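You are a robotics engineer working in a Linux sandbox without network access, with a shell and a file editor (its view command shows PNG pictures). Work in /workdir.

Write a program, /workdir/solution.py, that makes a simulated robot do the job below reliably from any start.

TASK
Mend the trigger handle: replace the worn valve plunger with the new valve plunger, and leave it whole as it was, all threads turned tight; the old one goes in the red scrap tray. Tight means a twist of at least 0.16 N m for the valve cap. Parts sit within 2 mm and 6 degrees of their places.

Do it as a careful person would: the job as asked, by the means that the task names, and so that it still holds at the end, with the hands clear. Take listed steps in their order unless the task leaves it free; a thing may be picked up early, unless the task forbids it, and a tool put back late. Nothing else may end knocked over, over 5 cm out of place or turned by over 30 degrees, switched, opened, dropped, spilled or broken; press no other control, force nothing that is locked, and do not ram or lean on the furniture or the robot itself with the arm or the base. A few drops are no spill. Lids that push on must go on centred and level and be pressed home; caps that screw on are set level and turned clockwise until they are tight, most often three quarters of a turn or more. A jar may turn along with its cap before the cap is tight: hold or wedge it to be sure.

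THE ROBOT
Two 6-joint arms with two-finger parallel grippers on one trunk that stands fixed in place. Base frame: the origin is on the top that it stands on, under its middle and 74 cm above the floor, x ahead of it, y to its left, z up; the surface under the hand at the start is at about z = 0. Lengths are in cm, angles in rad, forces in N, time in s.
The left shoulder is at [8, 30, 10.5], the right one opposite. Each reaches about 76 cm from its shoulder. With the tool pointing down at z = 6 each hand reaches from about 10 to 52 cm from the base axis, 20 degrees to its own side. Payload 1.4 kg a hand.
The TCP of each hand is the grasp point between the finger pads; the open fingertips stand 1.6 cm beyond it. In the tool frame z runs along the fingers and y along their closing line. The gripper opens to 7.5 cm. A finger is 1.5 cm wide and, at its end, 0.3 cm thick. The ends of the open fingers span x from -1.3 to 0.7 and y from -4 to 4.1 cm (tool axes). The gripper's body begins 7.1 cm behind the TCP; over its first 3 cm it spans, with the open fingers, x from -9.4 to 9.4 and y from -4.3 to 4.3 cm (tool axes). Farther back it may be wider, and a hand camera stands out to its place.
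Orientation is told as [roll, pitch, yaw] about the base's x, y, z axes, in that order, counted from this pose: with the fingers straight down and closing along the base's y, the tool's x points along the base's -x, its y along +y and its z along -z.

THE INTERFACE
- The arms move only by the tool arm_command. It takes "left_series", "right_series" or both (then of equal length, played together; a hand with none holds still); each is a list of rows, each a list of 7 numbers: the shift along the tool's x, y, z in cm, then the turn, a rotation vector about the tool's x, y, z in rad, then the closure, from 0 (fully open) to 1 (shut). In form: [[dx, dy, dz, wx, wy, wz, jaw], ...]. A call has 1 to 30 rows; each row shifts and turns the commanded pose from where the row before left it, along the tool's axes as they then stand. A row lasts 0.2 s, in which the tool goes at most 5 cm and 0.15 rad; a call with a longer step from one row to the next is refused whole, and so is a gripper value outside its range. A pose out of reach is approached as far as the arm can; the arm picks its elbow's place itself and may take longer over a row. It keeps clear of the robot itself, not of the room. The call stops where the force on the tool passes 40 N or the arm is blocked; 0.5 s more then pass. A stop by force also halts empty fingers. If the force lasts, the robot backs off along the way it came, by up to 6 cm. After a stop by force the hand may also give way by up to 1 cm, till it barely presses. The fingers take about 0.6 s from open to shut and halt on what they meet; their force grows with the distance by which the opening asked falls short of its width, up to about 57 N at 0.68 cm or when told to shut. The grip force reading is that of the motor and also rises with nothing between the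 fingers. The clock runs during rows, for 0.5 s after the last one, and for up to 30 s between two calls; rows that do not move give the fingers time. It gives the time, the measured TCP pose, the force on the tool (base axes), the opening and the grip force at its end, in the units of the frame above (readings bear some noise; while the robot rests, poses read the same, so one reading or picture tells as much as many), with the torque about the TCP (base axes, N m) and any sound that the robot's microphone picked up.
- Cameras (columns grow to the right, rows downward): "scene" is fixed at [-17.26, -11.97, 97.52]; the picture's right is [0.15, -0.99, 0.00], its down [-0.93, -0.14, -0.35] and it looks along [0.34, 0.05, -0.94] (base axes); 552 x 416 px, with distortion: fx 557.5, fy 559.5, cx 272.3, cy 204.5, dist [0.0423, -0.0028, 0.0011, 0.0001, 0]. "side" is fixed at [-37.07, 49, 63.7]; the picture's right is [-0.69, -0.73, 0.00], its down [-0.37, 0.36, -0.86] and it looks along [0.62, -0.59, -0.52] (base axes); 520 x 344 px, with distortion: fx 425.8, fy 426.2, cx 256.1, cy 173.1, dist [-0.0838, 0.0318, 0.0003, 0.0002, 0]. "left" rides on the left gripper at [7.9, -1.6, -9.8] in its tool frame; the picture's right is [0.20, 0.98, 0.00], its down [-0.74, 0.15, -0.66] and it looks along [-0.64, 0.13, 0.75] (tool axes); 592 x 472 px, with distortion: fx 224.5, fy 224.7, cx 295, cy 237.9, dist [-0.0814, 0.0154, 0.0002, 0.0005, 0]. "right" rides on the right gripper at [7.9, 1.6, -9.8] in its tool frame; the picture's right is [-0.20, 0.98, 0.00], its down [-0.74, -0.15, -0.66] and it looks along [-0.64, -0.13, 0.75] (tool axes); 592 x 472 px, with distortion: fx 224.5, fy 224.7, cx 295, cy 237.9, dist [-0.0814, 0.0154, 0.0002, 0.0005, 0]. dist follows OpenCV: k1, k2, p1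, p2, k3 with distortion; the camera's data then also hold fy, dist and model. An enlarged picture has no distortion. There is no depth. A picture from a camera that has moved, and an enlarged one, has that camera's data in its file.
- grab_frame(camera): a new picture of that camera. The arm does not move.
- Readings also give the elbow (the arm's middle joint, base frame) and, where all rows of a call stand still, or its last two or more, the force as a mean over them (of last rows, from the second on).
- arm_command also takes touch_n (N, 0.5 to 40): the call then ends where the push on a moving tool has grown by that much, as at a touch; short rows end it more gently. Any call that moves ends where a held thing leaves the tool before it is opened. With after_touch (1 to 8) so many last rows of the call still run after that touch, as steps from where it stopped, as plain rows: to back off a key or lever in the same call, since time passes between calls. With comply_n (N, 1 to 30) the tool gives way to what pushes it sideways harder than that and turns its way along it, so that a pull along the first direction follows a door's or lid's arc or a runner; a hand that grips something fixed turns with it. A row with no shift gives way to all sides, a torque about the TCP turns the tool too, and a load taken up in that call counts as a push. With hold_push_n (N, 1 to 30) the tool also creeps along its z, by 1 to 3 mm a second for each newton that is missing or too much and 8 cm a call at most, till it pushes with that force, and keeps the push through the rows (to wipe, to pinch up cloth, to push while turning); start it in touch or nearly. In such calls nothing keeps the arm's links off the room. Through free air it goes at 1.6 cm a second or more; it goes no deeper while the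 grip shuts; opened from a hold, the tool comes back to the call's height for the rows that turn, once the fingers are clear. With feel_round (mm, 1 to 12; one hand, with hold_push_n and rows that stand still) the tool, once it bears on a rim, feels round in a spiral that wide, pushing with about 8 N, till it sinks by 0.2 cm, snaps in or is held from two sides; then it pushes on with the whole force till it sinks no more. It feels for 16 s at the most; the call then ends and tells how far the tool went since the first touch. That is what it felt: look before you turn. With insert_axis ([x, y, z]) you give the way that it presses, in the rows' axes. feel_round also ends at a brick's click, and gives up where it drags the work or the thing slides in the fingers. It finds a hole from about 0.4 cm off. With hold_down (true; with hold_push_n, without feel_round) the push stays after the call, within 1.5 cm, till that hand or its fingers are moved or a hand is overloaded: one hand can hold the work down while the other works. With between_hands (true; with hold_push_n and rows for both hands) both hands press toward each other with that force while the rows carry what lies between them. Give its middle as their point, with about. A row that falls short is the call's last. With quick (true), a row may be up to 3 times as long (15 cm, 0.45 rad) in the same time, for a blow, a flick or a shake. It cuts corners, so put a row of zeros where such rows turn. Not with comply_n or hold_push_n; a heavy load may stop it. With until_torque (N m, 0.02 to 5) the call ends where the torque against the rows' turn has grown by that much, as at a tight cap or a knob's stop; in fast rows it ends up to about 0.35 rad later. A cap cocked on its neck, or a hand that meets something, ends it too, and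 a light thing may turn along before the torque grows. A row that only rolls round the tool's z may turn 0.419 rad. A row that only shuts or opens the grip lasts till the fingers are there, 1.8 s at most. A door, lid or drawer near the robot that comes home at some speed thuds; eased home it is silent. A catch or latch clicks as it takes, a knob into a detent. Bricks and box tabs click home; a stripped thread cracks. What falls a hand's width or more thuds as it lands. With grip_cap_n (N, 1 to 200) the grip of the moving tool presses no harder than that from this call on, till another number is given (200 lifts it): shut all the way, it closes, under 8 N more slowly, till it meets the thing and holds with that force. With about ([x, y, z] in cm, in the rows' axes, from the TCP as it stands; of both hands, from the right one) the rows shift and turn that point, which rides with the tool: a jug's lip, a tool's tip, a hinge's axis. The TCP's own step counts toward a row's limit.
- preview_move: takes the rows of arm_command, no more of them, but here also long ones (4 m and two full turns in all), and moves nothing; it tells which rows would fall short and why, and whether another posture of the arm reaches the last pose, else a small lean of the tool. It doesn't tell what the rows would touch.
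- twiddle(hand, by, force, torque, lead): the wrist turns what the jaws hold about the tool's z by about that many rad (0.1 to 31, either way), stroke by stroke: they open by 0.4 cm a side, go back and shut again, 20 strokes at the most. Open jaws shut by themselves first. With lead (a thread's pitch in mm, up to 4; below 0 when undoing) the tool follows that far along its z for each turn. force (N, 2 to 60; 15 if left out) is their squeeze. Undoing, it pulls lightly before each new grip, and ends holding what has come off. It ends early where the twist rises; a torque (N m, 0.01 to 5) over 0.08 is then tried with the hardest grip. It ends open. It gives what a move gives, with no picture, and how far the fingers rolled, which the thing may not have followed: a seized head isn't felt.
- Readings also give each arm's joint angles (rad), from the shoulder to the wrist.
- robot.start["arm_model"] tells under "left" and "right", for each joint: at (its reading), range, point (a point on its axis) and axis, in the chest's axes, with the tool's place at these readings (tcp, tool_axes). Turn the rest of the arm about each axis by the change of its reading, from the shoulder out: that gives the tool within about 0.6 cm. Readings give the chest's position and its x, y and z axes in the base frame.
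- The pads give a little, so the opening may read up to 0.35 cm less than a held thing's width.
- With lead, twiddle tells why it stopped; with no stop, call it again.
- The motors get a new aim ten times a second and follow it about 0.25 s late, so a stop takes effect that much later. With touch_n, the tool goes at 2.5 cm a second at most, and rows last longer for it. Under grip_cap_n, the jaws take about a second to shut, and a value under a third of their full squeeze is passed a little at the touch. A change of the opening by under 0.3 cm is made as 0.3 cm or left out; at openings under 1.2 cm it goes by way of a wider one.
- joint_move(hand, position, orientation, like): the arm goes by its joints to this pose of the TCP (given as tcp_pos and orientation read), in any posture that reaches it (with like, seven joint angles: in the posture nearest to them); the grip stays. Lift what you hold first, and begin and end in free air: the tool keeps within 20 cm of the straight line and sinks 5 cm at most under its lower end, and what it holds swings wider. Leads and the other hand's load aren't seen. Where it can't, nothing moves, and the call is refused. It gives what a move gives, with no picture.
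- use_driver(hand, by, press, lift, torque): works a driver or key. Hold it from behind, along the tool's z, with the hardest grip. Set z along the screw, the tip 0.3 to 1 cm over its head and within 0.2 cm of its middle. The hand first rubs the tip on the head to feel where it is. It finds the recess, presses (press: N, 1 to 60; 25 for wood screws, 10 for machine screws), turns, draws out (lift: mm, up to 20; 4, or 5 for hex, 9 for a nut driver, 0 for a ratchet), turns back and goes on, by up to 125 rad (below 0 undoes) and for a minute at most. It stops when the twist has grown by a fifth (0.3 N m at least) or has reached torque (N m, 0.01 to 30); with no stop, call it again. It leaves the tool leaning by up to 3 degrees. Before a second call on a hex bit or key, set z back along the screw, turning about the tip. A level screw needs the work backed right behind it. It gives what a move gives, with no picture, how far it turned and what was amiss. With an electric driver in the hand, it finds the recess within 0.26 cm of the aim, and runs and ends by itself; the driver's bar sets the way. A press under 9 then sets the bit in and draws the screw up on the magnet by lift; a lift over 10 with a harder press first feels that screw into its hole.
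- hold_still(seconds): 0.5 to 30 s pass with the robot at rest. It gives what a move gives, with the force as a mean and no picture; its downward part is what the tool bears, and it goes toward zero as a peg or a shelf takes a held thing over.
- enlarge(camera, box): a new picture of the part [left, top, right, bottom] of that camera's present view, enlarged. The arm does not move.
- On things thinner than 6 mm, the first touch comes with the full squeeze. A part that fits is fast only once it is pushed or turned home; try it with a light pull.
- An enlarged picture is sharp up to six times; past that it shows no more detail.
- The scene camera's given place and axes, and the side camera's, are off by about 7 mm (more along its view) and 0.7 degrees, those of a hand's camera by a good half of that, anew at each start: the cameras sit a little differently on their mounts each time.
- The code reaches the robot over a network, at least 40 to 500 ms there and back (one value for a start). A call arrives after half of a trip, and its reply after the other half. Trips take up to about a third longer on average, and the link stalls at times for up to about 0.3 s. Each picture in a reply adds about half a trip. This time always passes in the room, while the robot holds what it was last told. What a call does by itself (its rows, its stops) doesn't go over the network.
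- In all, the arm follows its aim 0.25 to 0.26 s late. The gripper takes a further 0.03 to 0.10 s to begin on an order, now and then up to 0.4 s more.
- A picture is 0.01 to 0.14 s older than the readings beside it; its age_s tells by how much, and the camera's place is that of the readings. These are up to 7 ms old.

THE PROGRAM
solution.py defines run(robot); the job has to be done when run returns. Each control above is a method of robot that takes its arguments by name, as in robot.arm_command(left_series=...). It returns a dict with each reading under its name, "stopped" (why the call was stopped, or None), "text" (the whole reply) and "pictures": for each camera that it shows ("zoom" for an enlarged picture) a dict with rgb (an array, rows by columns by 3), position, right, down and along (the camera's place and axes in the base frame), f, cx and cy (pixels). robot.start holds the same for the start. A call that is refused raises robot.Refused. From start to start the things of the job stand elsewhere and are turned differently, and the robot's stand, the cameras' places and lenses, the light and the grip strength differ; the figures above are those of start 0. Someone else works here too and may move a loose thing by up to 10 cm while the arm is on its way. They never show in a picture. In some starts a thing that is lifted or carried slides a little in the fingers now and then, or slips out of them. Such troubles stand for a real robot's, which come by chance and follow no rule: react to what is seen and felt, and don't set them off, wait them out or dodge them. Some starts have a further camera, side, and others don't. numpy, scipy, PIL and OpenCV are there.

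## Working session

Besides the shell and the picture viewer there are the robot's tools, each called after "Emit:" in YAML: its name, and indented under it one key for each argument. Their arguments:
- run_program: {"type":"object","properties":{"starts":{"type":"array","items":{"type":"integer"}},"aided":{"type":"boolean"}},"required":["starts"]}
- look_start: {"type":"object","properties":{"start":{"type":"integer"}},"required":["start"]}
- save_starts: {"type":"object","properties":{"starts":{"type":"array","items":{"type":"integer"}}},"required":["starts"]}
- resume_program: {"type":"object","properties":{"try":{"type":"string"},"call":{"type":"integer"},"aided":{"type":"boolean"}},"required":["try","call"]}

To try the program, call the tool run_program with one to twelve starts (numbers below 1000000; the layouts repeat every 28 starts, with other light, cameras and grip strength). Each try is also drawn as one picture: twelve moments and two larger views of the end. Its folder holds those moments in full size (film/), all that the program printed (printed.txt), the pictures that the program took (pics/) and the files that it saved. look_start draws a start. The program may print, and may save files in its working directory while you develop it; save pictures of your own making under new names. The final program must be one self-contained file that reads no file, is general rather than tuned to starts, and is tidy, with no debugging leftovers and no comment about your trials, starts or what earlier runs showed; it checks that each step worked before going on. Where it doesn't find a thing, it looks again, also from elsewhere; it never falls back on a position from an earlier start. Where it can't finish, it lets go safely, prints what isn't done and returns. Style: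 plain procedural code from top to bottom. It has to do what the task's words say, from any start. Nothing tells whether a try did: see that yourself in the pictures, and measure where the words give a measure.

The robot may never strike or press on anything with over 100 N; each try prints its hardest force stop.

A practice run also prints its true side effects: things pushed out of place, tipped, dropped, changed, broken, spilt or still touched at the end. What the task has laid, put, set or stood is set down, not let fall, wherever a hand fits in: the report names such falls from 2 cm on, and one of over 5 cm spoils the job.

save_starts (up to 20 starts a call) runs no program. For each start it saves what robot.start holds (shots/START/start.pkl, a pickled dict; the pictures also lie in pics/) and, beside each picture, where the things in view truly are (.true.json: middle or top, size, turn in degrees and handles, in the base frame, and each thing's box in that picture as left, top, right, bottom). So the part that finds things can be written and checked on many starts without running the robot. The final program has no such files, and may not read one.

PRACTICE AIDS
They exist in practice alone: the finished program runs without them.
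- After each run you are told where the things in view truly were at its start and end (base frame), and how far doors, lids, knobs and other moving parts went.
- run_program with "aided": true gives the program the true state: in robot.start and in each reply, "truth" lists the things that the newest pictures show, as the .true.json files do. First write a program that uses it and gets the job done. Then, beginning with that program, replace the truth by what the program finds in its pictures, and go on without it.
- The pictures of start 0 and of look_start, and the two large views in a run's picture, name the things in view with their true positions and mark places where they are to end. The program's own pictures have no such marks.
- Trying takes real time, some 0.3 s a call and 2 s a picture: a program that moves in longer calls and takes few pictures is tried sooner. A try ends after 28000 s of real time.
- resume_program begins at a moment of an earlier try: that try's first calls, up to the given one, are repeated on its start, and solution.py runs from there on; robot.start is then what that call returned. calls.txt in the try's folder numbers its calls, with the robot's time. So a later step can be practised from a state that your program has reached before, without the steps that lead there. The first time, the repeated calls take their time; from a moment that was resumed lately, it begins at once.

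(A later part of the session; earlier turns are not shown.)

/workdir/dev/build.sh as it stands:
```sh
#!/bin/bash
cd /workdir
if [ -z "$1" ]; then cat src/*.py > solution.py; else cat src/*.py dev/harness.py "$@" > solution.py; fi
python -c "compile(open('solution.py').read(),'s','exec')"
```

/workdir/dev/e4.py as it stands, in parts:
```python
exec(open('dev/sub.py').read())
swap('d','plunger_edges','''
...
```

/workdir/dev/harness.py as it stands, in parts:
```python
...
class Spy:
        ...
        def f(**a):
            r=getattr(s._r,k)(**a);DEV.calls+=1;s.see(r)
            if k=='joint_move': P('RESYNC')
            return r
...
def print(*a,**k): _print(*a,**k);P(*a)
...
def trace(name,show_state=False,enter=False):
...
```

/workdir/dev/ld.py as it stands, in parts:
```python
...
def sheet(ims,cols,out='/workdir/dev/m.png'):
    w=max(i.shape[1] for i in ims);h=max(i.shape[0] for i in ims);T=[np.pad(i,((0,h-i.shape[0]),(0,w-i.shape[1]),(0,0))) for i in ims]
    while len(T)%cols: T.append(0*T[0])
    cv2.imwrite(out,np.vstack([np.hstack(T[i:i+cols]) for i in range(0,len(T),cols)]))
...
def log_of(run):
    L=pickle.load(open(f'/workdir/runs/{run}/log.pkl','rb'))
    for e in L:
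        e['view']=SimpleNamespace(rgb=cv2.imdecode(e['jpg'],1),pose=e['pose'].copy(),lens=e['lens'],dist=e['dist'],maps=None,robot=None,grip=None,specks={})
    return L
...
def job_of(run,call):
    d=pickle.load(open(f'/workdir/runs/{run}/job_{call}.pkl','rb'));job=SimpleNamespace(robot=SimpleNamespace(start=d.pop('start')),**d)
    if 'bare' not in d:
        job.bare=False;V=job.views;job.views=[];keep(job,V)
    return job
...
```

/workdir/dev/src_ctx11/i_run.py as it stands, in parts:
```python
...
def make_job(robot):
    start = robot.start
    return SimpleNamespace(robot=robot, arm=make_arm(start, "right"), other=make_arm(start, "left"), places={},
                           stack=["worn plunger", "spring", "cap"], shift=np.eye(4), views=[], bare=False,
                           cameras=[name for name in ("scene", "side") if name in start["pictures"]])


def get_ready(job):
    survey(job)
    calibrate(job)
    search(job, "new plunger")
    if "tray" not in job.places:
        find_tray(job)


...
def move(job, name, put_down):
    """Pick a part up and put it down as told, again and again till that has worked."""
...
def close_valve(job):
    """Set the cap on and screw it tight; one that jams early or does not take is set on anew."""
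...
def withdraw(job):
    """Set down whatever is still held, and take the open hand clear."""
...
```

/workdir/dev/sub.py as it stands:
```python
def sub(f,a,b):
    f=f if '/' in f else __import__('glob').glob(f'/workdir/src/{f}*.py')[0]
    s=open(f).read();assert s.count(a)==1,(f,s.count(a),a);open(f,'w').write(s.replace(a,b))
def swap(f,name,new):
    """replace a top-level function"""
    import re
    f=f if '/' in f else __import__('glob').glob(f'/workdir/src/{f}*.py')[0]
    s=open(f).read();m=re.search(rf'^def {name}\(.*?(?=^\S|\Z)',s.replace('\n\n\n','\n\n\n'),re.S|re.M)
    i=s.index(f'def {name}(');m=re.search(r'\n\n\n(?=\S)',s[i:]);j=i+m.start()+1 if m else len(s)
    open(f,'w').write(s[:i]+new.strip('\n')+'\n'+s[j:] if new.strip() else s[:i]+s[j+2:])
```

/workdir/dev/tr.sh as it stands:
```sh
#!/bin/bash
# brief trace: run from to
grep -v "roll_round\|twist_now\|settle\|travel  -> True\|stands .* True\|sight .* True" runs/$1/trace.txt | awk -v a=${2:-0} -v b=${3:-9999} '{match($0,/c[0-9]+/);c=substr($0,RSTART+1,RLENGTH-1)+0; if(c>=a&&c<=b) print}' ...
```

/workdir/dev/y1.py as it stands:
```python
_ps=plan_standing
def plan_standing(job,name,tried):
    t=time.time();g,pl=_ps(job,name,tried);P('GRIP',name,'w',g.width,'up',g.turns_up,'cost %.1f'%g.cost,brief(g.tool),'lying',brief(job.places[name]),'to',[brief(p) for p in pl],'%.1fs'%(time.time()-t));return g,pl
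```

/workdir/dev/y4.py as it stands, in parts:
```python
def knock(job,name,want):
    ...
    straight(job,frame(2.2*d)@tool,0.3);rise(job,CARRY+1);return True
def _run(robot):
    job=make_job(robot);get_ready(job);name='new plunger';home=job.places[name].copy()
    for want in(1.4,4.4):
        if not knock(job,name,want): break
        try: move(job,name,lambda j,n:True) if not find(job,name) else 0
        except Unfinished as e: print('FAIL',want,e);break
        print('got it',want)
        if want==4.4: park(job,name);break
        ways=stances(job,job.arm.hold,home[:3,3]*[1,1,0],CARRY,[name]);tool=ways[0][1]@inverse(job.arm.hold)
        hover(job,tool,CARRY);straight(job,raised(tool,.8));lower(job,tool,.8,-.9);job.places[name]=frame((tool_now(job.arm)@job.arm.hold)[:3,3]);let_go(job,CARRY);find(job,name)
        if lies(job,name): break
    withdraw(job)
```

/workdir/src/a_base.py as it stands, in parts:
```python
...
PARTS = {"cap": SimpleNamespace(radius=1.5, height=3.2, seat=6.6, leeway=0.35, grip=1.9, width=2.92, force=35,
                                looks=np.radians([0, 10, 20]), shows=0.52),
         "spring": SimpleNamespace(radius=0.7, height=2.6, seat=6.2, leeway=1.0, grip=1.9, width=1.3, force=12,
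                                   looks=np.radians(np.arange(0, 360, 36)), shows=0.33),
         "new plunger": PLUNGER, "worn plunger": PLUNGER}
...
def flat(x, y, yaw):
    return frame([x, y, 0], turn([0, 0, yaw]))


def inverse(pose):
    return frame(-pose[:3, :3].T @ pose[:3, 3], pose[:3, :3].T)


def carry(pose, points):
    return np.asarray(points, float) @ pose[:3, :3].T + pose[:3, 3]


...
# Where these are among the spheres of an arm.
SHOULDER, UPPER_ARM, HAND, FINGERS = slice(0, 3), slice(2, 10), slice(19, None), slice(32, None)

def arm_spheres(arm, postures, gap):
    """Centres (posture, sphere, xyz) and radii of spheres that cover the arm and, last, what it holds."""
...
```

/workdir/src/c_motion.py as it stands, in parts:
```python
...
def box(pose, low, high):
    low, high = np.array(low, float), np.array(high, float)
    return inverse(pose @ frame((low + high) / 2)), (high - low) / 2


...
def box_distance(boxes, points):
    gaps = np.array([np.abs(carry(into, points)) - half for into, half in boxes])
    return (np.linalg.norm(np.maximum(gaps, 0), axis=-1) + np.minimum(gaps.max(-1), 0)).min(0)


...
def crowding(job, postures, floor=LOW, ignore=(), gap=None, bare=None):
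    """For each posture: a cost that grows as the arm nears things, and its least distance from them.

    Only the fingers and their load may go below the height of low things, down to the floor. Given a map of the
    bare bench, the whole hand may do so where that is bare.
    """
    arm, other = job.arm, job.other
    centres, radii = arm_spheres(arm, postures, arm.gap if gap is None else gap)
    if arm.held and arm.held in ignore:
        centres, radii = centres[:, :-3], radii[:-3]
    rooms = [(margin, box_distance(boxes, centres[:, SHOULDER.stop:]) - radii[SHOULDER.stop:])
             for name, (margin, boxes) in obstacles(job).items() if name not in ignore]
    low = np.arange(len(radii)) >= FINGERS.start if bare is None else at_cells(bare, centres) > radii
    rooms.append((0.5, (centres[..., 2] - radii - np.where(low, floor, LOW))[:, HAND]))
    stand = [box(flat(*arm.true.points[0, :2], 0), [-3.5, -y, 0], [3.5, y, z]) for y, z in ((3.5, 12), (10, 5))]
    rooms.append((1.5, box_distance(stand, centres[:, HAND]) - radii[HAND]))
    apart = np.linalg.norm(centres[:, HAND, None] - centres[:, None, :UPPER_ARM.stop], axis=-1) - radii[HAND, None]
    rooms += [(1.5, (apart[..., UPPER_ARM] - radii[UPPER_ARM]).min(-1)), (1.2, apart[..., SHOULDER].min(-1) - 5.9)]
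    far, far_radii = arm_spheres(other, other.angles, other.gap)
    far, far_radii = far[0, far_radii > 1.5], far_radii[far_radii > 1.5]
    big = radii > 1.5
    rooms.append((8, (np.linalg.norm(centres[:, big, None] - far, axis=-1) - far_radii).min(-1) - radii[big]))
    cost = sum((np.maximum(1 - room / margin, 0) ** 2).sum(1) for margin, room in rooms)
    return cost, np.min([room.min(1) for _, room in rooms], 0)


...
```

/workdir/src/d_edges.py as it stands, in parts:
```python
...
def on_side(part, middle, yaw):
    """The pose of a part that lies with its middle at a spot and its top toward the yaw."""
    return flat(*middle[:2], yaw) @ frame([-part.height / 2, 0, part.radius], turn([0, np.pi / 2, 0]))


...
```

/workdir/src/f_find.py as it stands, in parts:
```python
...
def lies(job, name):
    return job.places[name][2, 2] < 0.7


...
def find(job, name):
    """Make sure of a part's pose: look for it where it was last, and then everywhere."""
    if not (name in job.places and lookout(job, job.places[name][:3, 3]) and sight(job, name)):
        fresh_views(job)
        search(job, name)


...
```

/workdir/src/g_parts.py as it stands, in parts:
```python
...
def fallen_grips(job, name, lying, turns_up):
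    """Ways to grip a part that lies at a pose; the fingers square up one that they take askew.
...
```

```bash
cd /workdir && cat > dev/t103.py <<'E'
exec(open('/workdir/dev/ld.py').read())
import re
def rooms(arm,q,gap):
    c,r=arm_spheres(arm,q,gap);c=c[0];base=flat(*arm.read.points[0,:2],0);o=[]
    for y,h in((10,2),(10,5),(3.5,12)):
        d=(box_distance([box(base,[-3.5,-y,0],[3.5,y,h])],c)-r)[HAND];o.append('%.1f/%d'%(d.min(),d.argmin()))
    ap=np.linalg.norm(c[HAND,None]-c[None,:UPPER_ARM.stop],axis=-1)-r[HAND,None]
    cam=carry(inverse(base),c[22]);o.append('upper %.1f sh %.1f cam %s'%((ap[:,UPPER_ARM]-r[UPPER_ARM]).min(),ap[:,SHOULDER].min()-5.9,cam))
    return ' '.join(o)
for run in ['047_start25','047_start12','048_start25','048_start40','048_start16','048_start19','046_start3','046_start14']:
    T=open(f'/workdir/runs/{run}/trace.txt').read();cs=[int(c) for c in re.findall(r"c(\d+)\].*robot's body",T)]
    job=job_of(run,sorted(int(f.split('_')[-1][:-4]) for f in glob.glob(f'/workdir/runs/{run}/job_*.pkl'))[-1]);arm=job.arm;arm.held=None;arm.true=arm.read
    M=pickle.load(open(f'/workdir/runs/{run}/moves.pkl','rb'));last=-99
    for i,m in enumerate(M):
        if m['call'] in cs and m['call']-last>12:
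            last=m['call'];print('BLOCK',run,m['call'],m['tool'][:3,3],rooms(arm,m['q'],m['gap']))
        elif m['call']-last>14 and m['tag'].endswith('stand_up/lower') and not M[i+1]['tag'].endswith('lower') and m['tool'][2,2]>-.9:
            print('  ok ',run,m['call'],m['tool'][:3,3],rooms(arm,m['q']+m['slack'],m['gap']))
E
python dev/t103.py
```

```text
BLOCK 047_start25 65 [ 2.07 53.32  3.19] 3.6/3 0.6/3 5.2/3 upper 3.8 sh 1.3 cam [ 0.01 10.57  7.47]
BLOCK 047_start25 84 [ 2.18 53.62  4.51] 3.6/3 0.7/3 5.2/3 upper 3.8 sh 1.3 cam [ 0.24 10.57  7.52]
  ok  047_start25 142 [27.52 43.07  1.38] 11.5/12 10.9/12 12.0/1 upper 11.0 sh 8.5 cam [18.01  0.69  1.49]
BLOCK 047_start25 216 [-0.61 14.02  3.85] 2.6/46 0.9/6 5.7/6 upper 4.3 sh 0.7 cam [ -8.38 -17.56  16.57]
BLOCK 047_start25 232 [-0.74 14.21  4.  ] 3.4/46 1.1/46 5.5/6 upper 4.0 sh 0.8 cam [ -9.62 -17.47  16.36]
  ok  047_start25 297 [26.81 39.86  1.45] 10.8/12 10.1/12 10.6/12 upper 9.5 sh 7.0 cam [16.8  -2.61  1.56]
BLOCK 047_start12 29 [ 9.34 -6.24  5.26] 14.3/13 13.4/3 15.7/3 upper 10.3 sh 11.4 cam [-1.7  20.61 16.05]
  ok  047_start12 116 [21.7  -9.75  2.43] 6.4/6 6.1/9 12.5/9 upper 12.2 sh 8.9 cam [15.12 18.05 13.9 ]
  ok  047_start12 196 [32.   -1.06  2.22] 14.2/3 14.2/3 19.3/3 upper 19.9 sh 17.4 cam [14.82 21.43  2.93]
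  ok  047_start12 247 [14.22 -6.49  2.6 ] 2.4/3 0.9/3 7.2/3 upper 7.2 sh 4.7 cam [ 4.59 12.57  5.29]
BLOCK 047_start12 259 [14.12 -7.73  2.87] 3.1/3 0.6/3 6.1/3 upper 5.7 sh 3.2 cam [ 4.7  11.38  6.69]
  ok  047_start12 314 [31.2  -2.52  2.25] 14.1/3 14.1/3 17.6/3 upper 18.3 sh 15.8 cam [18.2  16.24  2.92]
BLOCK 048_start25 145 [19.91 40.77  2.43] 3.2/3 0.6/3 5.8/10 upper 5.4 sh 1.9 cam [ 2.09 11.89  6.69]
BLOCK 048_start25 193 [ 2.09 55.13  4.25] 3.9/3 1.3/3 6.7/3 upper 5.3 sh 2.8 cam [ 0.01 12.1   7.43]
  ok  048_start25 251 [27.93 43.61  1.4 ] 12.0/12 11.5/12 12.5/1 upper 11.5 sh 9.0 cam [18.51  0.91  1.6 ]
BLOCK 048_start40 59 [13.19 -5.28  2.61] 4.5/3 3.0/3 9.3/3 upper 8.1 sh 5.4 cam [ 0.86 14.66  6.42]
  ok  048_start40 161 [14.92 -3.27  2.58] 4.0/3 3.9/3 10.4/3 upper 10.5 sh 7.9 cam [ 1.82 15.84  3.11]
  ok  048_start40 190 [18.85  4.27  2.62] 11.8/3 11.8/3 18.3/3 upper 18.1 sh 15.6 cam [ 4.53 23.66  2.66]
  ok  048_start16 34 [ 11.74 -19.15   2.07] 0.4/22 0.2/22 3.4/3 upper 1.8 sh -0.0 cam [ 5.12  8.11 14.  ]
  ok  048_start16 111 [ 11.54 -19.36   2.07] 0.2/18 0.2/18 3.3/3 upper 1.3 sh 0.2 cam [ 4.37  8.24 13.93]
  ok  048_start19 68 [ 23.27 -45.86   1.92] 4.4/3 4.4/3 4.7/3 upper 7.1 sh 4.4 cam [ 9.76 -5.54  2.29]
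  ok  046_start3 73 [22.51 44.35  1.32] 7.5/12 6.3/12 7.9/3 upper 7.8 sh 5.2 cam [13.32  2.32  3.26]
  ok  046_start3 128 [22.09 12.88  1.8 ] 8.5/3 7.7/3 11.7/12 upper 11.5 sh 8.8 cam [  4.25 -19.55   6.08]
  ok  046_start3 188 [23.56 43.05  1.23] 8.8/12 8.0/12 9.2/12 upper 9.1 sh 6.0 cam [18.22  0.38  2.06]
  ok  046_start14 70 [24.63 48.16  1.21] 7.7/3 7.4/3 7.9/3 upper 8.6 sh 5.8 cam [12.77  6.67  4.4 ]
  ok  046_start14 158 [24.87 47.96  1.1 ] 9.4/3 9.1/12 9.5/3 upper 10.0 sh 7.5 cam [14.77  5.43  1.78]
```

```bash
cd /workdir && python - <<'E'
exec(open('dev/sub.py').read())
sub('c','''    stand = [box(flat(*arm.true.points[0, :2], 0), [-3.5, -y, 0], [3.5, y, z]) for y, z in ((3.5, 12), (10, 5))]
    rooms.append((1.5, box_distance(stand, centres[:, HAND]) - radii[HAND]))
''','''    for spheres, (x, y, z) in ((HAND, (3.5, 3.5, 12)), (PALM, (4, 12.5, 6.5))):
        stand = [box(flat(*arm.true.points[0, :2], 0), [-x, -y, 0], [x, y, z])]
        rooms.append((1.5, box_distance(stand, centres[:, spheres]) - radii[spheres]))
''')
sub('a','SHOULDER, UPPER_ARM, HAND, FINGERS = slice(0, 3), slice(2, 10), slice(19, None), slice(32, None)','SHOULDER, UPPER_ARM, HAND, PALM, FINGERS = slice(0, 3), slice(2, 10), slice(19, None), slice(19, 32), slice(32, None)')
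E
awk 'length>120' src/*.py; time timeout 570 python dev/t100.py 12 5 9 12 16 17 14 19 25; cat > dev/t104.py <<'E'
exec(open('/workdir/dev/ld.py').read())
# does the new box touch the ordinary job?
for r in sorted(glob.glob('/workdir/runs/03[89]_*')+glob.glob('/workdir/runs/040_*')):
    run=r.split('/')[-1];job=job_of(run,sorted(int(f.split('_')[-1][:-4]) for f in glob.glob(r+'/job_*.pkl'))[-1]);arm=job.arm;arm.held=None
    M=pickle.load(open(r+'/moves.pkl','rb'));c,rad=arm_spheres(arm,np.array([m['q'] for m in M]),3)
    d=(box_distance([box(flat(*arm.true.points[0,:2],0),[-4,-12.5,0],[4,12.5,6.5])],c[:,PALM])-rad[PALM]).min(1)
    if d.min()<2.5: print(run,d.min().round(1),M[d.argmin()]['tag'])
E
python dev/t104.py
```

```text
L5 [6.2 3.3] up 2 bad 2/12 0.8s [(24, 2.8, 'foot', 0), (23, 3.7, 'foot', 0)]
L9 [  6.  -12.4] up 0 bad 0/12 1.3s []
L12 [  7.6 -11.7] up 1 bad 0/12 1.2s []
L16 [ 11.5 -18.3] up 1 bad 0/12 0.9s []
L17 [11.5  3.4] up 2 bad 0/12 1.2s []
L14 [19.1 15.4] up 7 bad 0/12 1.0s []
L19 [ 21.1 -18.2] up 0 bad 0/12 1.1s []
L25 [21.1 22. ] up 1 bad 0/12 1.6s []
038_start1759 -0.4 take_from_bench/stand_up/park/lower
039_start2252 -1.2 park/lower
040_start2532 -1.1 park/lower
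real	0m58.402s
user	1m43.619s
sys	0m4.244s
```

```bash
cd /workdir && cat > dev/t105.py <<'E'
exec(open('/workdir/dev/ld.py').read())
job=job_of('042_start2833',139);name='new plunger';part=PARTS[name];job.arm.gap=3
for dx,dy,da in [(0,0,0),(-.2,-.15,0),(.2,0,0),(0,0,.2),(0,0,-.2)]:
    job.places[name]=on_side(part,np.array([7.3+dx,.7+dy,0]),np.radians(-74)+da)
    G=sorted([g for u in(True,False) for g in fallen_grips(job,name,job.places[name],u)],key=lambda g:g.cost)
    print([(float(g.width),round(float(g.cost),1),g.tool[:3,3].round(1).tolist(),g.tool[:2,2].round(2).tolist()) for g in G[:3]])
E
python dev/t105.py; for r in 039_start2252 040_start2532; do grep "lower" runs/$r/trace.txt | head -2 | cut -c1-170; done
```

```text
[]
[]
[]
[(0.8, 14.5, [8.2, -0.9, 1.8], [-0.11, 0.22])]
[]
[270s c173]  lower 0.80 -0.90 -> 0.51 tcp [ 18.25 -15.97   3.48] tilt[ 0.9 -0.6] slack [  0  16  32 -34  -3  -3] gap 2.9 foot [ 18.12 -15.91   0.51] tilt[-0.  -0.2]
[307s c194]  lower 0.80 -0.90 -> 0.72 tcp [15.81 -6.29  3.31] tilt[ 3.2 33.5] slack [ -7  25  23 -23  14 -24] gap 1.29 foot [15.88 -5.42  0.73] tilt[ 0.5 -1.1]
[273s c171]  lower 0.80 -0.90 -> 0.41 tcp [ 21.95 -15.9    3.46] tilt[0.1 1.3] slack [  3  22  28 -33  14  12] gap 2.9 foot [ 21.99 -15.92   0.41] tilt[-0.1 -0. ]
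[313s c192]  lower 0.80 -0.90 -> 0.79 tcp [15.51 -8.61  3.65] tilt[16.8 28.4] slack [-11  34  39 -71  27  16] gap 1.33 foot [15.82 -8.11  0.78] tilt[0.3 0.3]
```

```bash
cd /workdir && python - <<'E'
s=open('dev/y4.py').read();s=s[:s.index('def _run')]
s+='''def _run(robot):
    job=make_job(robot);get_ready(job)
    move(job,'cap',park);move(job,'spring',park)
    name='spring'
    for _ in range(2):
        if not lies(job,name) and knock(job,name,1.3): find(job,name)
    print('spring lies',lies(job,name))
    move(job,'worn plunger',scrap);move(job,'new plunger',insert);move(job,'spring',insert);close_valve(job);withdraw(job)
'''
open('dev/y5.py','w').write(s)
E
dev/build.sh dev/y1.py dev/y5.py
```

```text
(no output)
```

Emit:
run_program:
  starts: [12,16,4,7]
  aided: false

```text
start 12: the program ran to its end; ended at 782 s after 452 calls; force stops 0; side effects: none; picture: runs/049_start12/film.png
truly, at the start (base frame, cm): new valve plunger middle [8.0, -12.4, 2.3], turned 45.0 degrees; valve cap middle [39.2, -24.4, 7.6], turned 135.0 degrees; red scrap tray top [67.5, -37.4, 0.4], turned 108.0 degrees; leaflet middle [30.1, -47.6, 13.3], turned 122.0 degrees; spares board middle [24.4, -6.0, 0.8], turned 135.0 degrees; red scrap tray middle [67.5, -37.4, 1.5], turned 108.0 degrees
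truly, at the end (base frame, cm): new valve plunger middle [39.3, -24.4, 6.3], turned -94.0 degrees; valve spring middle [39.2, -24.4, 7.5], turned 166.0 degrees; valve cap middle [39.2, -24.4, 7.6], turned 64.0 degrees; worn valve plunger middle [62.6, -33.5, 2.2], turned 51.0 degrees; red scrap tray top [67.5, -37.4, 0.4], turned 108.0 degrees; leaflet middle [30.6, -48.2, 13.3], turned 122.0 degrees; spares board middle [24.4, -6.0, 0.8], turned 135.0 degrees; red scrap tray middle [67.5, -37.4, 1.5], turned 108.0 degrees
spring lies False

start 16: the program ran to its end; ended at 549 s after 315 calls; force stops 0; side effects: none; picture: runs/049_start16/film.png
truly, at the start (base frame, cm): new valve plunger middle [11.8, -18.4, 2.3], turned -46.0 degrees; valve cap middle [39.2, -24.4, 7.6], turned 135.0 degrees; red scrap tray top [60.5, -32.8, 0.4], turned 129.0 degrees; leaflet middle [30.6, -49.6, 13.3], turned 128.0 degrees; red scrap tray middle [60.5, -32.8, 1.5], turned 129.0 degrees; spares board middle [24.4, -6.0, 0.8], turned 135.0 degrees
truly, at the end (base frame, cm): new valve plunger middle [39.3, -24.4, 6.3], turned 27.0 degrees; valve spring middle [39.2, -24.4, 7.5], turned 131.0 degrees; valve cap middle [39.2, -24.4, 7.6], turned -116.0 degrees; worn valve plunger middle [58.4, -30.9, 1.1], turned 43.0 degrees; red scrap tray top [60.5, -32.8, 0.4], turned 129.0 degrees; leaflet middle [30.6, -49.6, 13.3], turned 128.0 degrees; red scrap tray middle [60.5, -32.8, 1.5], turned 129.0 degrees; spares board middle [24.4, -6.0, 0.8], turned 135.0 degrees
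spring lies False

start 4: the program ran to its end; ended at 643 s after 314 calls; force stops 0; side effects: none; picture: runs/049_start4/film.png
truly, at the start (base frame, cm): new valve plunger middle [22.1, -27.9, 2.3], turned 24.0 degrees; valve cap middle [14.5, -20.0, 7.6], turned -90.0 degrees; red scrap tray top [16.4, 9.9, 0.4], turned -121.0 degrees; leaflet middle [41.2, -26.1, 13.3], turned -75.0 degrees; spares board middle [12.0, -43.5, 0.8], turned -90.0 degrees; red scrap tray middle [16.4, 9.9, 1.5], turned -121.0 degrees
truly, at the end (base frame, cm): new valve plunger middle [14.5, -20.0, 6.3], turned 90.0 degrees; valve spring middle [14.5, -20.0, 7.5], turned -42.0 degrees; valve cap middle [14.5, -20.0, 7.6], turned -62.0 degrees; worn valve plunger middle [16.3, 10.6, 2.7], turned -121.0 degrees; red scrap tray top [16.4, 9.9, 0.4], turned -121.0 degrees; leaflet middle [41.2, -26.1, 13.3], turned -75.0 degrees; spares board middle [12.0, -43.5, 0.8], turned -90.0 degrees; red scrap tray middle [16.4, 9.9, 1.5], turned -121.0 degrees
spring lies False

start 7: the program ran to its end; ended at 753 s after 385 calls; force stops 0; side effects: none; picture: runs/049_start7/film.png
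truly, at the start (base frame, cm): new valve plunger middle [16.8, 0.3, 2.3], turned 95.0 degrees; valve cap middle [39.2, -24.4, 7.6], turned 135.0 degrees; red scrap tray top [58.3, -47.6, 0.4], turned 108.0 degrees; leaflet middle [25.2, -53.6, 13.3], turned 140.0 degrees; red scrap tray middle [58.3, -47.6, 1.5], turned 108.0 degrees; spares board middle [24.4, -6.0, 0.8], turned 135.0 degrees
truly, at the end (base frame, cm): new valve plunger middle [39.2, -24.4, 6.3], turned 30.0 degrees; valve spring middle [39.2, -24.5, 7.5], turned -178.0 degrees; valve cap middle [39.2, -24.4, 7.6], turned 179.0 degrees; worn valve plunger middle [56.5, -49.7, 2.7], turned 125.0 degrees; red scrap tray top [58.3, -47.6, 0.4], turned 108.0 degrees; spares board middle [24.4, -6.0, 0.8], turned 135.0 degrees; leaflet middle [25.2, -53.6, 13.3], turned 140.0 degrees; red scrap tray middle [58.3, -47.6, 1.5], turned 108.0 degrees
spring lies False
```

```bash
cd /workdir && ls runs/049_start12/film | tail -4; dev/tr.sh 049_start12 0 999 150 | grep -A14 "> scrap"; grep -h "worn valve plunger\|tray" /dev/null; python - <<'E'
import sys;sys.argv=['x'];exec(open('/workdir/dev/ld.py').read())
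L=log_of('049_start12');E=[e for e in L if 'scrap' in e['tag']]
sheet([cv2.resize(e['view'].rgb[...,::-1],(592,472)) for e in E[-4:]],2)
E
```

```text
08_471s.png
09_612s.png
10_681s.png
11_782s.png
[401s c219] > scrap worn plunger
[417s c229] lower 1.20 -1.50 0.40 -> -0.01 tcp [ 62.6 -31.98 4.67] tilt[ 22.6 -48.1] gap 0.77 foot [ 64.47 -34.52 0.8 ] tilt[-20.5 25. ]
[423s c236] in_tray -> True 
[423s c236] scrap worn plunger -> True 
[423s c236] > take_from_bench new plunger
[435s c240] fit new plunger share 0.90 n 152 at [ 7.82 -11.52 0.63] tilt[ 0. -1.3] d [-0.21 0.06 0.11] 
[438s c242] fit new plunger share 0.89 n 150 at [ 7.82 -11.66 0.64] tilt[-0.2 -1. ] d [ 0. -0.15 0.01] 
[446s c245] close_on new plunger 5.30 -> True tcp [ 8.09 -11.79 10.86] tilt[-21.5 12.9] gap 0.77 foot [ 7.74 -11.59 5.78] tilt[0.3 0.1]
[446s c246] fit new plunger share 0.86 n 124 at [ 7.77 -11.62 5.85] tilt[ 0.8 -0. ] d [ 0.03 -0.03 0.07] 
[446s c246] take_from_bench new plunger -> None 
[446s c246] > insert new plunger
[453s c248] fit new plunger share 0.83 n 121 at [ 39.12 -24.55 7.58] tilt[0. 0.7] d [-0.03 0.01 0.04] 
[474s c267] lower 3.45 -0.40 -> 0.01 tcp [ 38.99 -24.34 8.98] tilt[23.9 3.7] gap 0.77 foot [ 39.22 -24.31 4.01] tilt[-0.1 -0. ]
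[479s c270] insert new plunger -> True 
[479s c270] > take_from_bench spring
```

View /workdir/dev/m.png

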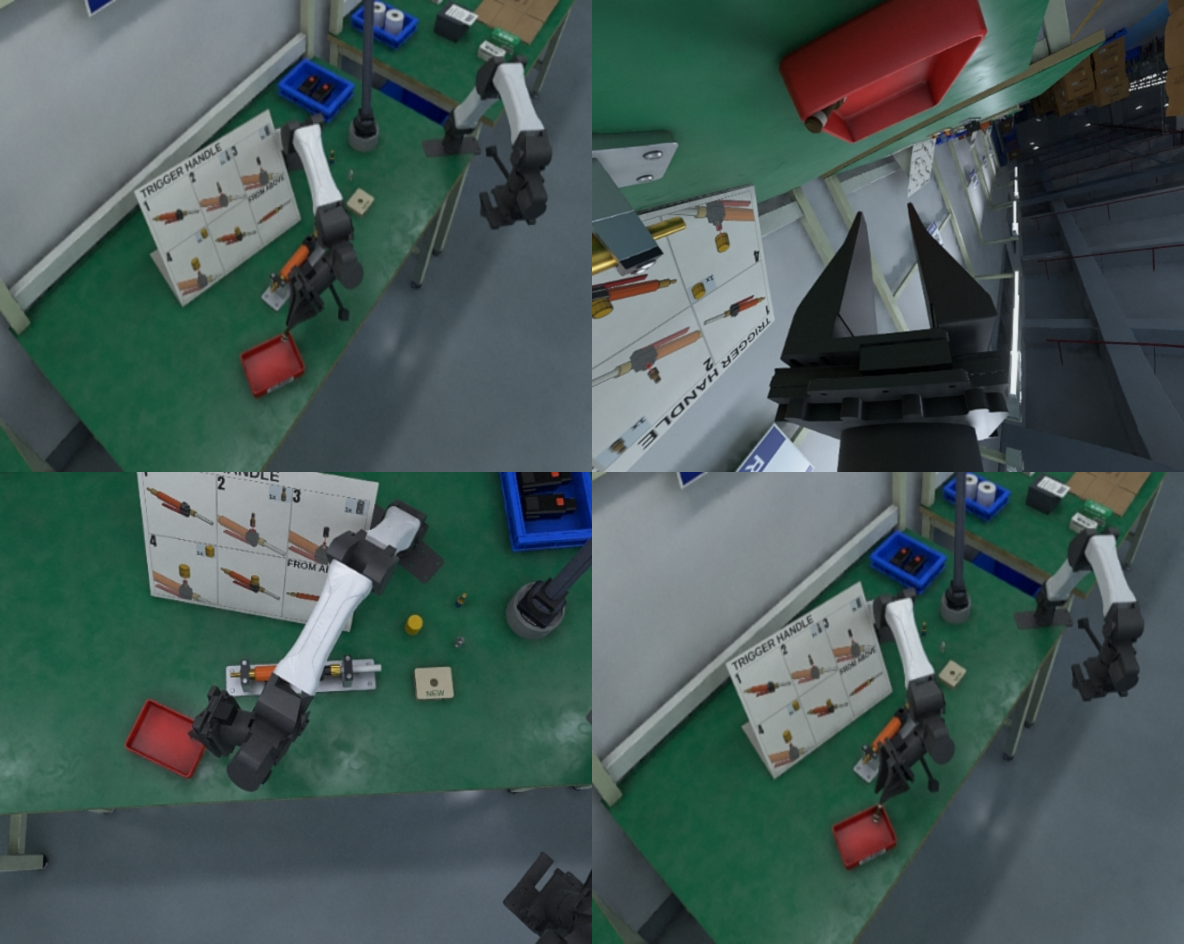

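```bash
cd /workdir && cat dev/build.sh && dev/build.sh && wc solution.py && python -m py_compile solution.py && grep -nE "open\(|pickle|truth|DEBUG|imwrite|np\.save|np\.load|TODO|harness|trial|run [0-9]|start [0-9]" solution.py; awk 'length>120' solution.py | wc -l; grep -n "print(" solution.py; python -m pyflakes solution.py 2>&1 | head
```

```text
#!/bin/bash
cd /workdir
if [ -z "$1" ]; then cat src/*.py > solution.py; else cat src/*.py dev/harness.py "$@" > solution.py; fi
python -c "compile(open('solution.py').read(),'s','exec')"
 2004 12878 96869 solution.py
911:        def residuals(trial):
912:            off = ((project(view, carry(trial, edges[found, :3])) - targets[found]) * normals[found]).sum(1)
913:            return np.r_[off / grain / 0.5 + kinds @ bleed, step_of(inverse(prior) @ trial) / spread]
955:        for trial in scatter_edges(view, handle_edges, guess, scatter, (7, 5, 3.5, 2.5, 2) if rough else (4, 3, 2)):
956:            fits.append(fit_edges(view, image, handle_edges, trial, guess, spread, (4, 3, 2, 1.5)))
977:        for trial in scatter_edges(view, model, rolled, spread, (10, 6, 4, 2.5, 2))[:1 + 4 // len(looks)]:
978:            fits.append(fit_edges(view, image, model, trial, rolled, spread, (4, 3, 2), 1.3))
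1002:        trial = scatter_edges(view, model, on_side(part, spot, yaw), spread, (16, 10, 6, 3))[0]
1003:        fits.append(fit_edges(view, image, model, trial, trial, spread, (6, 4, 3), 1.5))
1027:    best = max((fit_edges(view, image, finger_edges, trial, guess, spread, (4, 3, 2, 1.5))
1028:                for trial in scatter_edges(view, finger_edges, guess, spread, (5, 3, 2))), key=lambda fit: fit.fitting)
0
1949:            print(f"Picking up again: {trouble}.")
1993:            print(f"Could not {task}: {trouble}.")
2002:        print(f"Could not take the hand clear: {trouble}.")
2004:        print(f"Not done: {'; '.join(undone)}.")
python3.13: No module named pyflakes
```

```bash
cd /workdir && wc -l src/* && sed -n 1,330p solution.py
```

```text
  293 src/a_base.py
   67 src/b_survey.py
  340 src/c_motion.py
  311 src/d_edges.py
  146 src/e_calib.py
  287 src/f_find.py
  337 src/g_parts.py
  116 src/h_cap.py
  107 src/i_run.py
 2004 total
"""Mend the trigger handle: change the valve plunger and screw the cap down again.

The arm nearer to the valve first calibrates itself by looking at the clamped handle. It then unscrews the cap,
parks cap and spring on the bench, sets the worn plunger in the tray, puts the new plunger, the spring and the cap
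in place, and turns the cap tight. A part that slips, tips over or is moved is looked for and picked up again.

Lengths are in cm and angles in rad. A pose is a 4 x 4 matrix in the base frame; a posture holds the six joint
angles of an arm. The handle's frame lies on the bench under the valve, with x toward the white tube.
"""
from functools import partial
from itertools import islice, product
from types import SimpleNamespace

import cv2
import numpy as np
from scipy.optimize import least_squares
from scipy.spatial.transform import Rotation

JOINTS = [0, 1, 3, 4, 5, 6]             # the readings that belong to the six real joints
DOWN = np.diag([-1.0, 1.0, -1.0])       # the tool's axes with the fingers straight down
UP = np.array([0.0, 0.0, 1.0])
PAD = np.array([0.0, 0.0, 1.0])         # the middle of the finger pads in the tool frame
NECK = 6.85                             # the height of the valve's mouth

# Each part's size; the height of its foot in the valve, and from how far over that it settles by itself;
# where, how wide and how hard it is gripped; the turns about its axis at which it looks different, and the
# share of its edges that a picture of it on the bench shows at the least.
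PLUNGER = SimpleNamespace(radius=0.75, height=4.5, seat=4.0, leeway=0.45, grip=3.85, width=0.8, force=30,
                          looks=[0], shows=0.52)
PARTS = {"cap": SimpleNamespace(radius=1.5, height=3.2, seat=6.6, leeway=0.35, grip=1.9, width=2.92, force=35,
                                looks=np.radians([0, 10, 20]), shows=0.52),
         "spring": SimpleNamespace(radius=0.7, height=2.6, seat=6.2, leeway=1.0, grip=1.9, width=1.3, force=12,
                                   looks=np.radians(np.arange(0, 360, 36)), shows=0.33),
         "new plunger": PLUNGER, "worn plunger": PLUNGER}


class Unfinished(Exception):
    """A step could not be done."""


class Slipped(Unfinished):
    """The part has left the fingers."""


# ---------------------------------------------------------------- geometry

def turn(vector):
    return cv2.Rodrigues(np.asarray(vector, float))[0]


def rotvec(matrix):
    return Rotation.from_matrix(matrix).as_rotvec()


def frame(position, axes=np.eye(3)):
    pose = np.eye(4)
    pose[:3, :3], pose[:3, 3] = axes, position
    return pose


def flat(x, y, yaw):
    return frame([x, y, 0], turn([0, 0, yaw]))


def inverse(pose):
    return frame(-pose[:3, :3].T @ pose[:3, 3], pose[:3, :3].T)


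def carry(pose, points):
    return np.asarray(points, float) @ pose[:3, :3].T + pose[:3, 3]


def nudge(step):
    """The pose of a small step: three shifts, then a rotation vector."""
    return frame(step[:3], turn(step[3:6]))


def step_of(pose):
    return np.r_[pose[:3, 3], rotvec(pose[:3, :3])]


def middle_of(name, pose):
    return carry(pose, PARTS[name].height / 2 * UP)


def raised(pose, height):
    return frame(height * UP) @ pose


def orthonormal(matrix):
    u, _, vt = np.linalg.svd(np.array(matrix, float))
    return u @ vt


def unit(vectors):
    return vectors / np.linalg.norm(vectors, axis=-1, keepdims=True)


def lattice(*axes):
    return np.stack(np.meshgrid(*axes, indexing="ij"), -1).reshape(-1, len(axes)).astype(float)


def ramp(value, low, high):
    return np.clip((value - low) / (high - low), 0, 1)


def wrap(angle):
    return (angle + np.pi) % (2 * np.pi) - np.pi


# ---------------------------------------------------------------- the arms' kinematics and bulk

def make_chain(zero, points, axes, tool):
    """An arm's joint axes and tool as they stand at the posture called zero."""
    return SimpleNamespace(zero=zero, points=points, axes=axes, tool=tool,
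                           cross=np.array([np.cross(np.eye(3), axis) for axis in axes]))


def make_arm(start, hand):
    """An arm has two chains: one that gives its readings, and one, to be calibrated, that gives its true place."""
    model = start["arm_model"][hand]
    chest = frame(start["chest position"], orthonormal(start["chest axes"]).T)
    axes = np.array(model["axis"])[JOINTS] @ chest[:3, :3].T
    chain = make_chain(np.array(model["at"])[JOINTS], carry(chest, np.array(model["point"])[JOINTS]),
                       unit(axes),
                       chest @ frame(model["tcp"], orthonormal(model["tool_axes"]).T))
    arm = SimpleNamespace(hand=hand, read=chain, true=chain, limits=np.array(model["range"])[JOINTS],
                          heading=np.zeros(6), jaw=0.0, held=None, hold=None,
                          band=np.outer([-1, 1], [0.008, 0.015, 0.017, 0.013, 0.009, 0.013]))
    take_readings(arm, start)
    arm.command = arm.tcp
    arm.camera = inverse(arm.tcp) @ make_view(start["pictures"][hand]).pose
    return arm


def take_readings(arm, reply):
    axes = Rotation.from_euler("xyz", reply[arm.hand + "_orientation"]).as_matrix() @ DOWN
    arm.tcp = frame(reply[arm.hand + "_tcp_pos"], axes)
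    arm.reading = {key: reply[arm.hand + name] for key, name in
                   (("position", "_tcp_pos"), ("orientation", "_orientation"), ("like", "_joint angles"))}
    arm.angles = solve(arm.read, arm.tcp, np.array(reply[arm.hand + "_joint angles"])[JOINTS])[0]
    arm.gap = reply[arm.hand + "_finger_gap"]
    arm.force = np.array(reply[arm.hand + "_wrist_force"])
    arm.torque = np.array(reply[arm.hand + "_torque"])


def links(chain, postures):
    """How far each of the six links has moved from where the chain has it, for one posture or many."""
    angle = (np.asarray(postures) - chain.zero)[..., None, None]
    moves = np.zeros(angle.shape[:-2] + (4, 4))
    moves[..., :3, :3] = np.eye(3) + np.sin(angle) * chain.cross + (1 - np.cos(angle)) * (chain.cross @ chain.cross)
    moves[..., :3, 3] = chain.points - (moves[..., :3, :3] @ chain.points[..., None])[..., 0]
    moves[..., 3, 3] = 1
    for i in range(1, 6):
        moves[..., i, :, :] = moves[..., i - 1, :, :] @ moves[..., i, :, :]
    return moves


def tool_pose(chain, posture):
    return links(chain, posture)[..., 5, :, :] @ chain.tool


def solve(chain, pose, posture):
    """The posture near the given one that has the tool at the pose, and whether there is one."""
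    posture = np.array(posture, float)
    for _ in range(40):
        moves = links(chain, posture)
        now = moves[5] @ chain.tool
        error = np.r_[pose[:3, 3] - now[:3, 3], 20 * cv2.Rodrigues(pose[:3, :3] @ now[:3, :3].T)[0].ravel()]
        if np.linalg.norm(error) < 1e-3:
            break
        axes = (moves[:, :3, :3] @ chain.axes[..., None])[..., 0]
        points = (moves[:, :3, :3] @ chain.points[..., None])[..., 0] + moves[:, :3, 3]
        jacobian = np.c_[np.cross(axes, now[:3, 3] - points), 20 * axes].T
        change = np.linalg.solve(jacobian.T @ jacobian + 0.05 * np.eye(6), jacobian.T @ error)
        posture += change * min(1, 0.4 / np.abs(change).max())
    return posture, np.linalg.norm(error) < 0.02


def gripper_spheres(arm, gap):
    """Spheres (x, y, z, radius) in the tool frame that cover the gripper and its camera."""
    spheres = [(-4.4, 0, -11, 3.4), (-4.4, 0, -16, 3.4), (2, 0, -11.3, 1.2),
               (7.9, 1.6 if arm.hand == "right" else -1.6, -10, 1.9)]
    spheres += [(x, y, -7.3, 1.6) for x in (-8, -4.4, -0.8) for y in (-4, 0, 4)]
    for up, back in ((0.3, -0.4), (1.6, -1), (3.2, -2.4), (4.8, -4.2), (6.8, -8.4)):
        half = 0.2 + 0.15 * up
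        for x in np.linspace(0.5 - half, back, 2 + int(-back / 2)):
            spheres += [(x, side * (gap / 2 + half), 1.6 - up, half + 0.1) for side in (-1, 1)]
    return np.array(spheres)


# Where these are among the spheres of an arm.
SHOULDER, UPPER_ARM, HAND, PALM, FINGERS = slice(0, 3), slice(2, 10), slice(19, None), slice(19, 32), slice(32, None)


def arm_spheres(arm, postures, gap):
    """Centres (posture, sphere, xyz) and radii of spheres that cover the arm and, last, what it holds."""
    chain = arm.true
    shoulder, elbow, wrist, swivel = chain.points[1:5]
    top = elbow + 5.8 * np.cross(wrist - elbow, chain.axes[2]) / np.linalg.norm(wrist - elbow)
    hand = gripper_spheres(arm, gap)
    if arm.held:
        part = PARTS[arm.held]
        axis = carry(arm.hold, lattice([0], [0], np.linspace(part.radius, part.height - part.radius, 3)))
        hand = np.vstack([hand, np.c_[axis, [part.radius] * 3]])
    groups = [(1, [(*shoulder + side * chain.axes[1], 2) for side in (-3.5, 3.5)]),
              (1, [(*shoulder + t * (elbow - shoulder), 3.4) for t in np.linspace(0, 0.85, 7)] + [(*elbow, 5)]),
              (2, [(*top + t * (wrist - top), 3.6) for t in np.linspace(0, 1, 7)] + [(*top, 5)]),
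              (3, [(*swivel + 1.8 * np.sign(chain.axes[4] @ (swivel - wrist)) * chain.axes[4], 3.8)]),
              (5, np.c_[carry(chain.tool, hand[:, :3]), hand[:, 3]])]
    link = np.concatenate([[i] * len(group) for i, group in groups])
    spheres = np.vstack([group for _, group in groups])
    moves = links(chain, np.atleast_2d(postures))[:, link]
    return (moves[..., :3, :3] @ spheres[:, :3, None])[..., 0] + moves[..., :3, 3], spheres[:, 3]


# ---------------------------------------------------------------- pictures

def make_view(picture):
    """A picture with its camera's pose (x right, y down, z along) and lens."""
    axes = orthonormal([picture["right"], picture["down"], picture["along"]]).T
    lens = np.array([[picture["f"], 0, picture["cx"]], [0, picture.get("fy", picture["f"]), picture["cy"]], [0, 0, 1]])
    return SimpleNamespace(rgb=picture["rgb"], pose=frame(picture["position"], axes), lens=lens,
                           dist=np.array(picture.get("dist", np.zeros(5)), float), maps=None, robot=None, grip=None,
                           specks={})


def to_pixels(view, local):
    """Pixels of points in the camera's frame; those behind the camera or far aside land off the picture."""
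    depth = np.maximum(local[..., 2], 1e-3)
    x, y = local[..., 0] / depth, local[..., 1] / depth
    k1, k2, p1, p2, k3 = view.dist
    r2 = np.minimum(x * x + y * y, 5)
    gain = 1 + r2 * (k1 + r2 * (k2 + r2 * k3))
    x, y = x * gain + p2 * r2 + 2 * x * (p1 * y + p2 * x), y * gain + p1 * r2 + 2 * y * (p1 * y + p2 * x)
    pixels = np.stack([view.lens[0, 0] * x + view.lens[0, 2], view.lens[1, 1] * y + view.lens[1, 2]], -1)
    return np.where((r2 < 5)[..., None], pixels, -1e3)


def project(view, points):
    return to_pixels(view, carry(inverse(view.pose), points))


def on_level(view, pixels, height):
    """Where the rays of these pixels meet a level plane."""
    plain = cv2.undistortPointsIter(np.array(pixels, float).reshape(-1, 1, 2), view.lens, view.dist, None, None,
                                    (cv2.TERM_CRITERIA_COUNT, 20, 0)).reshape(-1, 2)
    rays = np.c_[plain, np.ones(len(plain))] @ view.pose[:3, :3].T
    return view.pose[:3, 3] + rays * ((height - view.pose[2, 3]) / np.minimum(rays[:, 2], -1e-3))[:, None]


def pixel_index(view, pixels):
    """Row and column of each pixel, and whether it lies in the picture."""
    size = np.array(view.rgb.shape[1::-1])
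    index = np.clip(np.rint(pixels), 0, size - 1).astype(int)
    return index[..., 1], index[..., 0], ((pixels > 0) & (pixels < size - 1)).all(-1)


GREEN, WHITE, ORANGE, YELLOW, RED, BLUE, DARK = range(7)


def colour_maps(view):
    """How well each pixel agrees with each of the named colours, from 0 to 1."""
    if view.maps is None:
        rgb = cv2.GaussianBlur(view.rgb.astype(np.float32), (0, 0), 0.6)
        hue, saturation, value = np.moveaxis(cv2.cvtColor(rgb, cv2.COLOR_RGB2HSV), 2, 0)

        def tone(middle, width, least):
            near = ramp(width - np.abs((hue - middle + 180) % 360 - 180), -2, 2)
            return near * ramp(saturation, 0.75 * least, 1.25 * least) * ramp(value, 25, 45)

        green = tone(150, 28, 0.15)
        bench = np.median(value[green > 0.5]) if (green > 0.5).mean() > 0.02 else 100
        white = ramp(-saturation, -0.22, -0.14) * ramp(value, 0.8 * bench, 1.15 * bench)
        dark = ramp(-saturation, -0.35, -0.25) * ramp(-value, -1.0 * bench, -0.7 * bench)
        view.maps = np.stack([green, white, tone(20, 10, 0.35), tone(48, 13, 0.45), tone(0, 10, 0.42),
                              tone(218, 24, 0.42), dark], -1).astype(np.float16)
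    return view.maps


def robot_depth(view, arms):
    """For each pixel, how far off the nearest part of an arm is."""
    depth = np.full(view.rgb.shape[:2], 1e3, np.float32)
    spheres = [arm_spheres(arm, arm.angles, arm.gap) for arm in arms]
    local = carry(inverse(view.pose), np.vstack([centres[0] for centres, _ in spheres]))
    radii = np.concatenate([radii for _, radii in spheres])
    for i in np.argsort(-local[:, 2]):
        if local[i, 2] > radii[i] + 2:
            centre = np.clip(to_pixels(view, local[i]), -9e3, 9e3).astype(int)
            size = int(view.lens[0, 0] * (radii[i] + 0.4 + 0.005 * local[i, 2]) / local[i, 2])
            cv2.circle(depth, tuple(centre.tolist()), size, float(local[i, 2] - radii[i]), -1)
    return depth


# ---------------------------------------------------------------- finding the big things

def probes(*groups):
    """Rows of x, y, z, colour, weight: where a thing shows a colour, or (weight below 0) does not."""
    return np.vstack([np.c_[points, np.tile([colour, weight / len(points)], (len(points), 1))]
                      for points, colour, weight in groups])


def on_leaflet(places):
    """Points on the leaflet's leaning face, from (across, share of its height)."""
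    places = np.asarray(places, float)
    return np.c_[places[:, 0], 15.1 * places[:, 1] - 9.65, 26.5 * places[:, 1]]


HANDLE_PROBES = probes(
    ([[0, 0, 8.2]], YELLOW, 2), (lattice([-0.7, 0.7], [-0.7, 0.7], [8.2]), YELLOW, 2),
    (lattice([-3, 3], [-3, 3], [8.2]), YELLOW, -1), (lattice(np.arange(-10.5, -2.9, 1.5), [0], [5]), ORANGE, 4),
    (lattice([-16, -9, -5, 2, 9, 11], [-2.2, 2.2], [0.8]), WHITE, 2), (lattice([-13.5, 6.1], [-1, 1], [5.6]), DARK, 1),
    (lattice([-15, -8, 0, 9], [-5, 5], [0]), GREEN, 1), (lattice([-15, -8, 0, 9], [-6, 6], [0]), WHITE, -3))
TRAY_PROBES = probes(
    ([[0, 0, 1.5]], RED, 1), (lattice([-6, -3, 0, 3, 6], [-4, 0, 4], [2]), RED, 6),
    (lattice([-8.5, 8.5], [-3, 0, 3], [2]), RED, -2), (lattice([-5, 0, 5], [-6.5, 6.5], [2]), RED, -2))
LEAFLET_FACE = on_leaflet(lattice(np.linspace(-20, 20, 9), [0.04, 0.4, 0.8, 0.96]))
LEAFLET_PRINT = on_leaflet([[-19, 0.11], [-17, 0.1], [-4, 0.59], [-2, 0.56], [8.5, 0.57], [10.5, 0.54], [-2, 0.28]])
LEAFLET_PROBES = probes(
    (on_leaflet([[0, 0.4]]), GREEN, -0.1), (LEAFLET_FACE, WHITE, 5), (LEAFLET_FACE, GREEN, -8),
    (LEAFLET_PRINT, ORANGE, 4), (LEAFLET_PRINT, WHITE, -5),
    (lattice(np.linspace(-20, 20, 9), [-10.7, -13], [0]), GREEN, 3),
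    (lattice(np.linspace(-20, 20, 9), [-10.7], [0]), WHITE, -2),
    (on_leaflet(lattice([-22, 22], [0.05, 0.2, 0.35, 0.5])), GREEN, 2))


def agreement(views, marks, places):
    """How well the views bear out a thing at each place (x, y, yaw): about 1 for each view that shows it whole."""
    cos, sin = np.cos(places[:, 2:]), np.sin(places[:, 2:])
    points = np.stack([places[:, :1] + cos * marks[:, 0] - sin * marks[:, 1],
```

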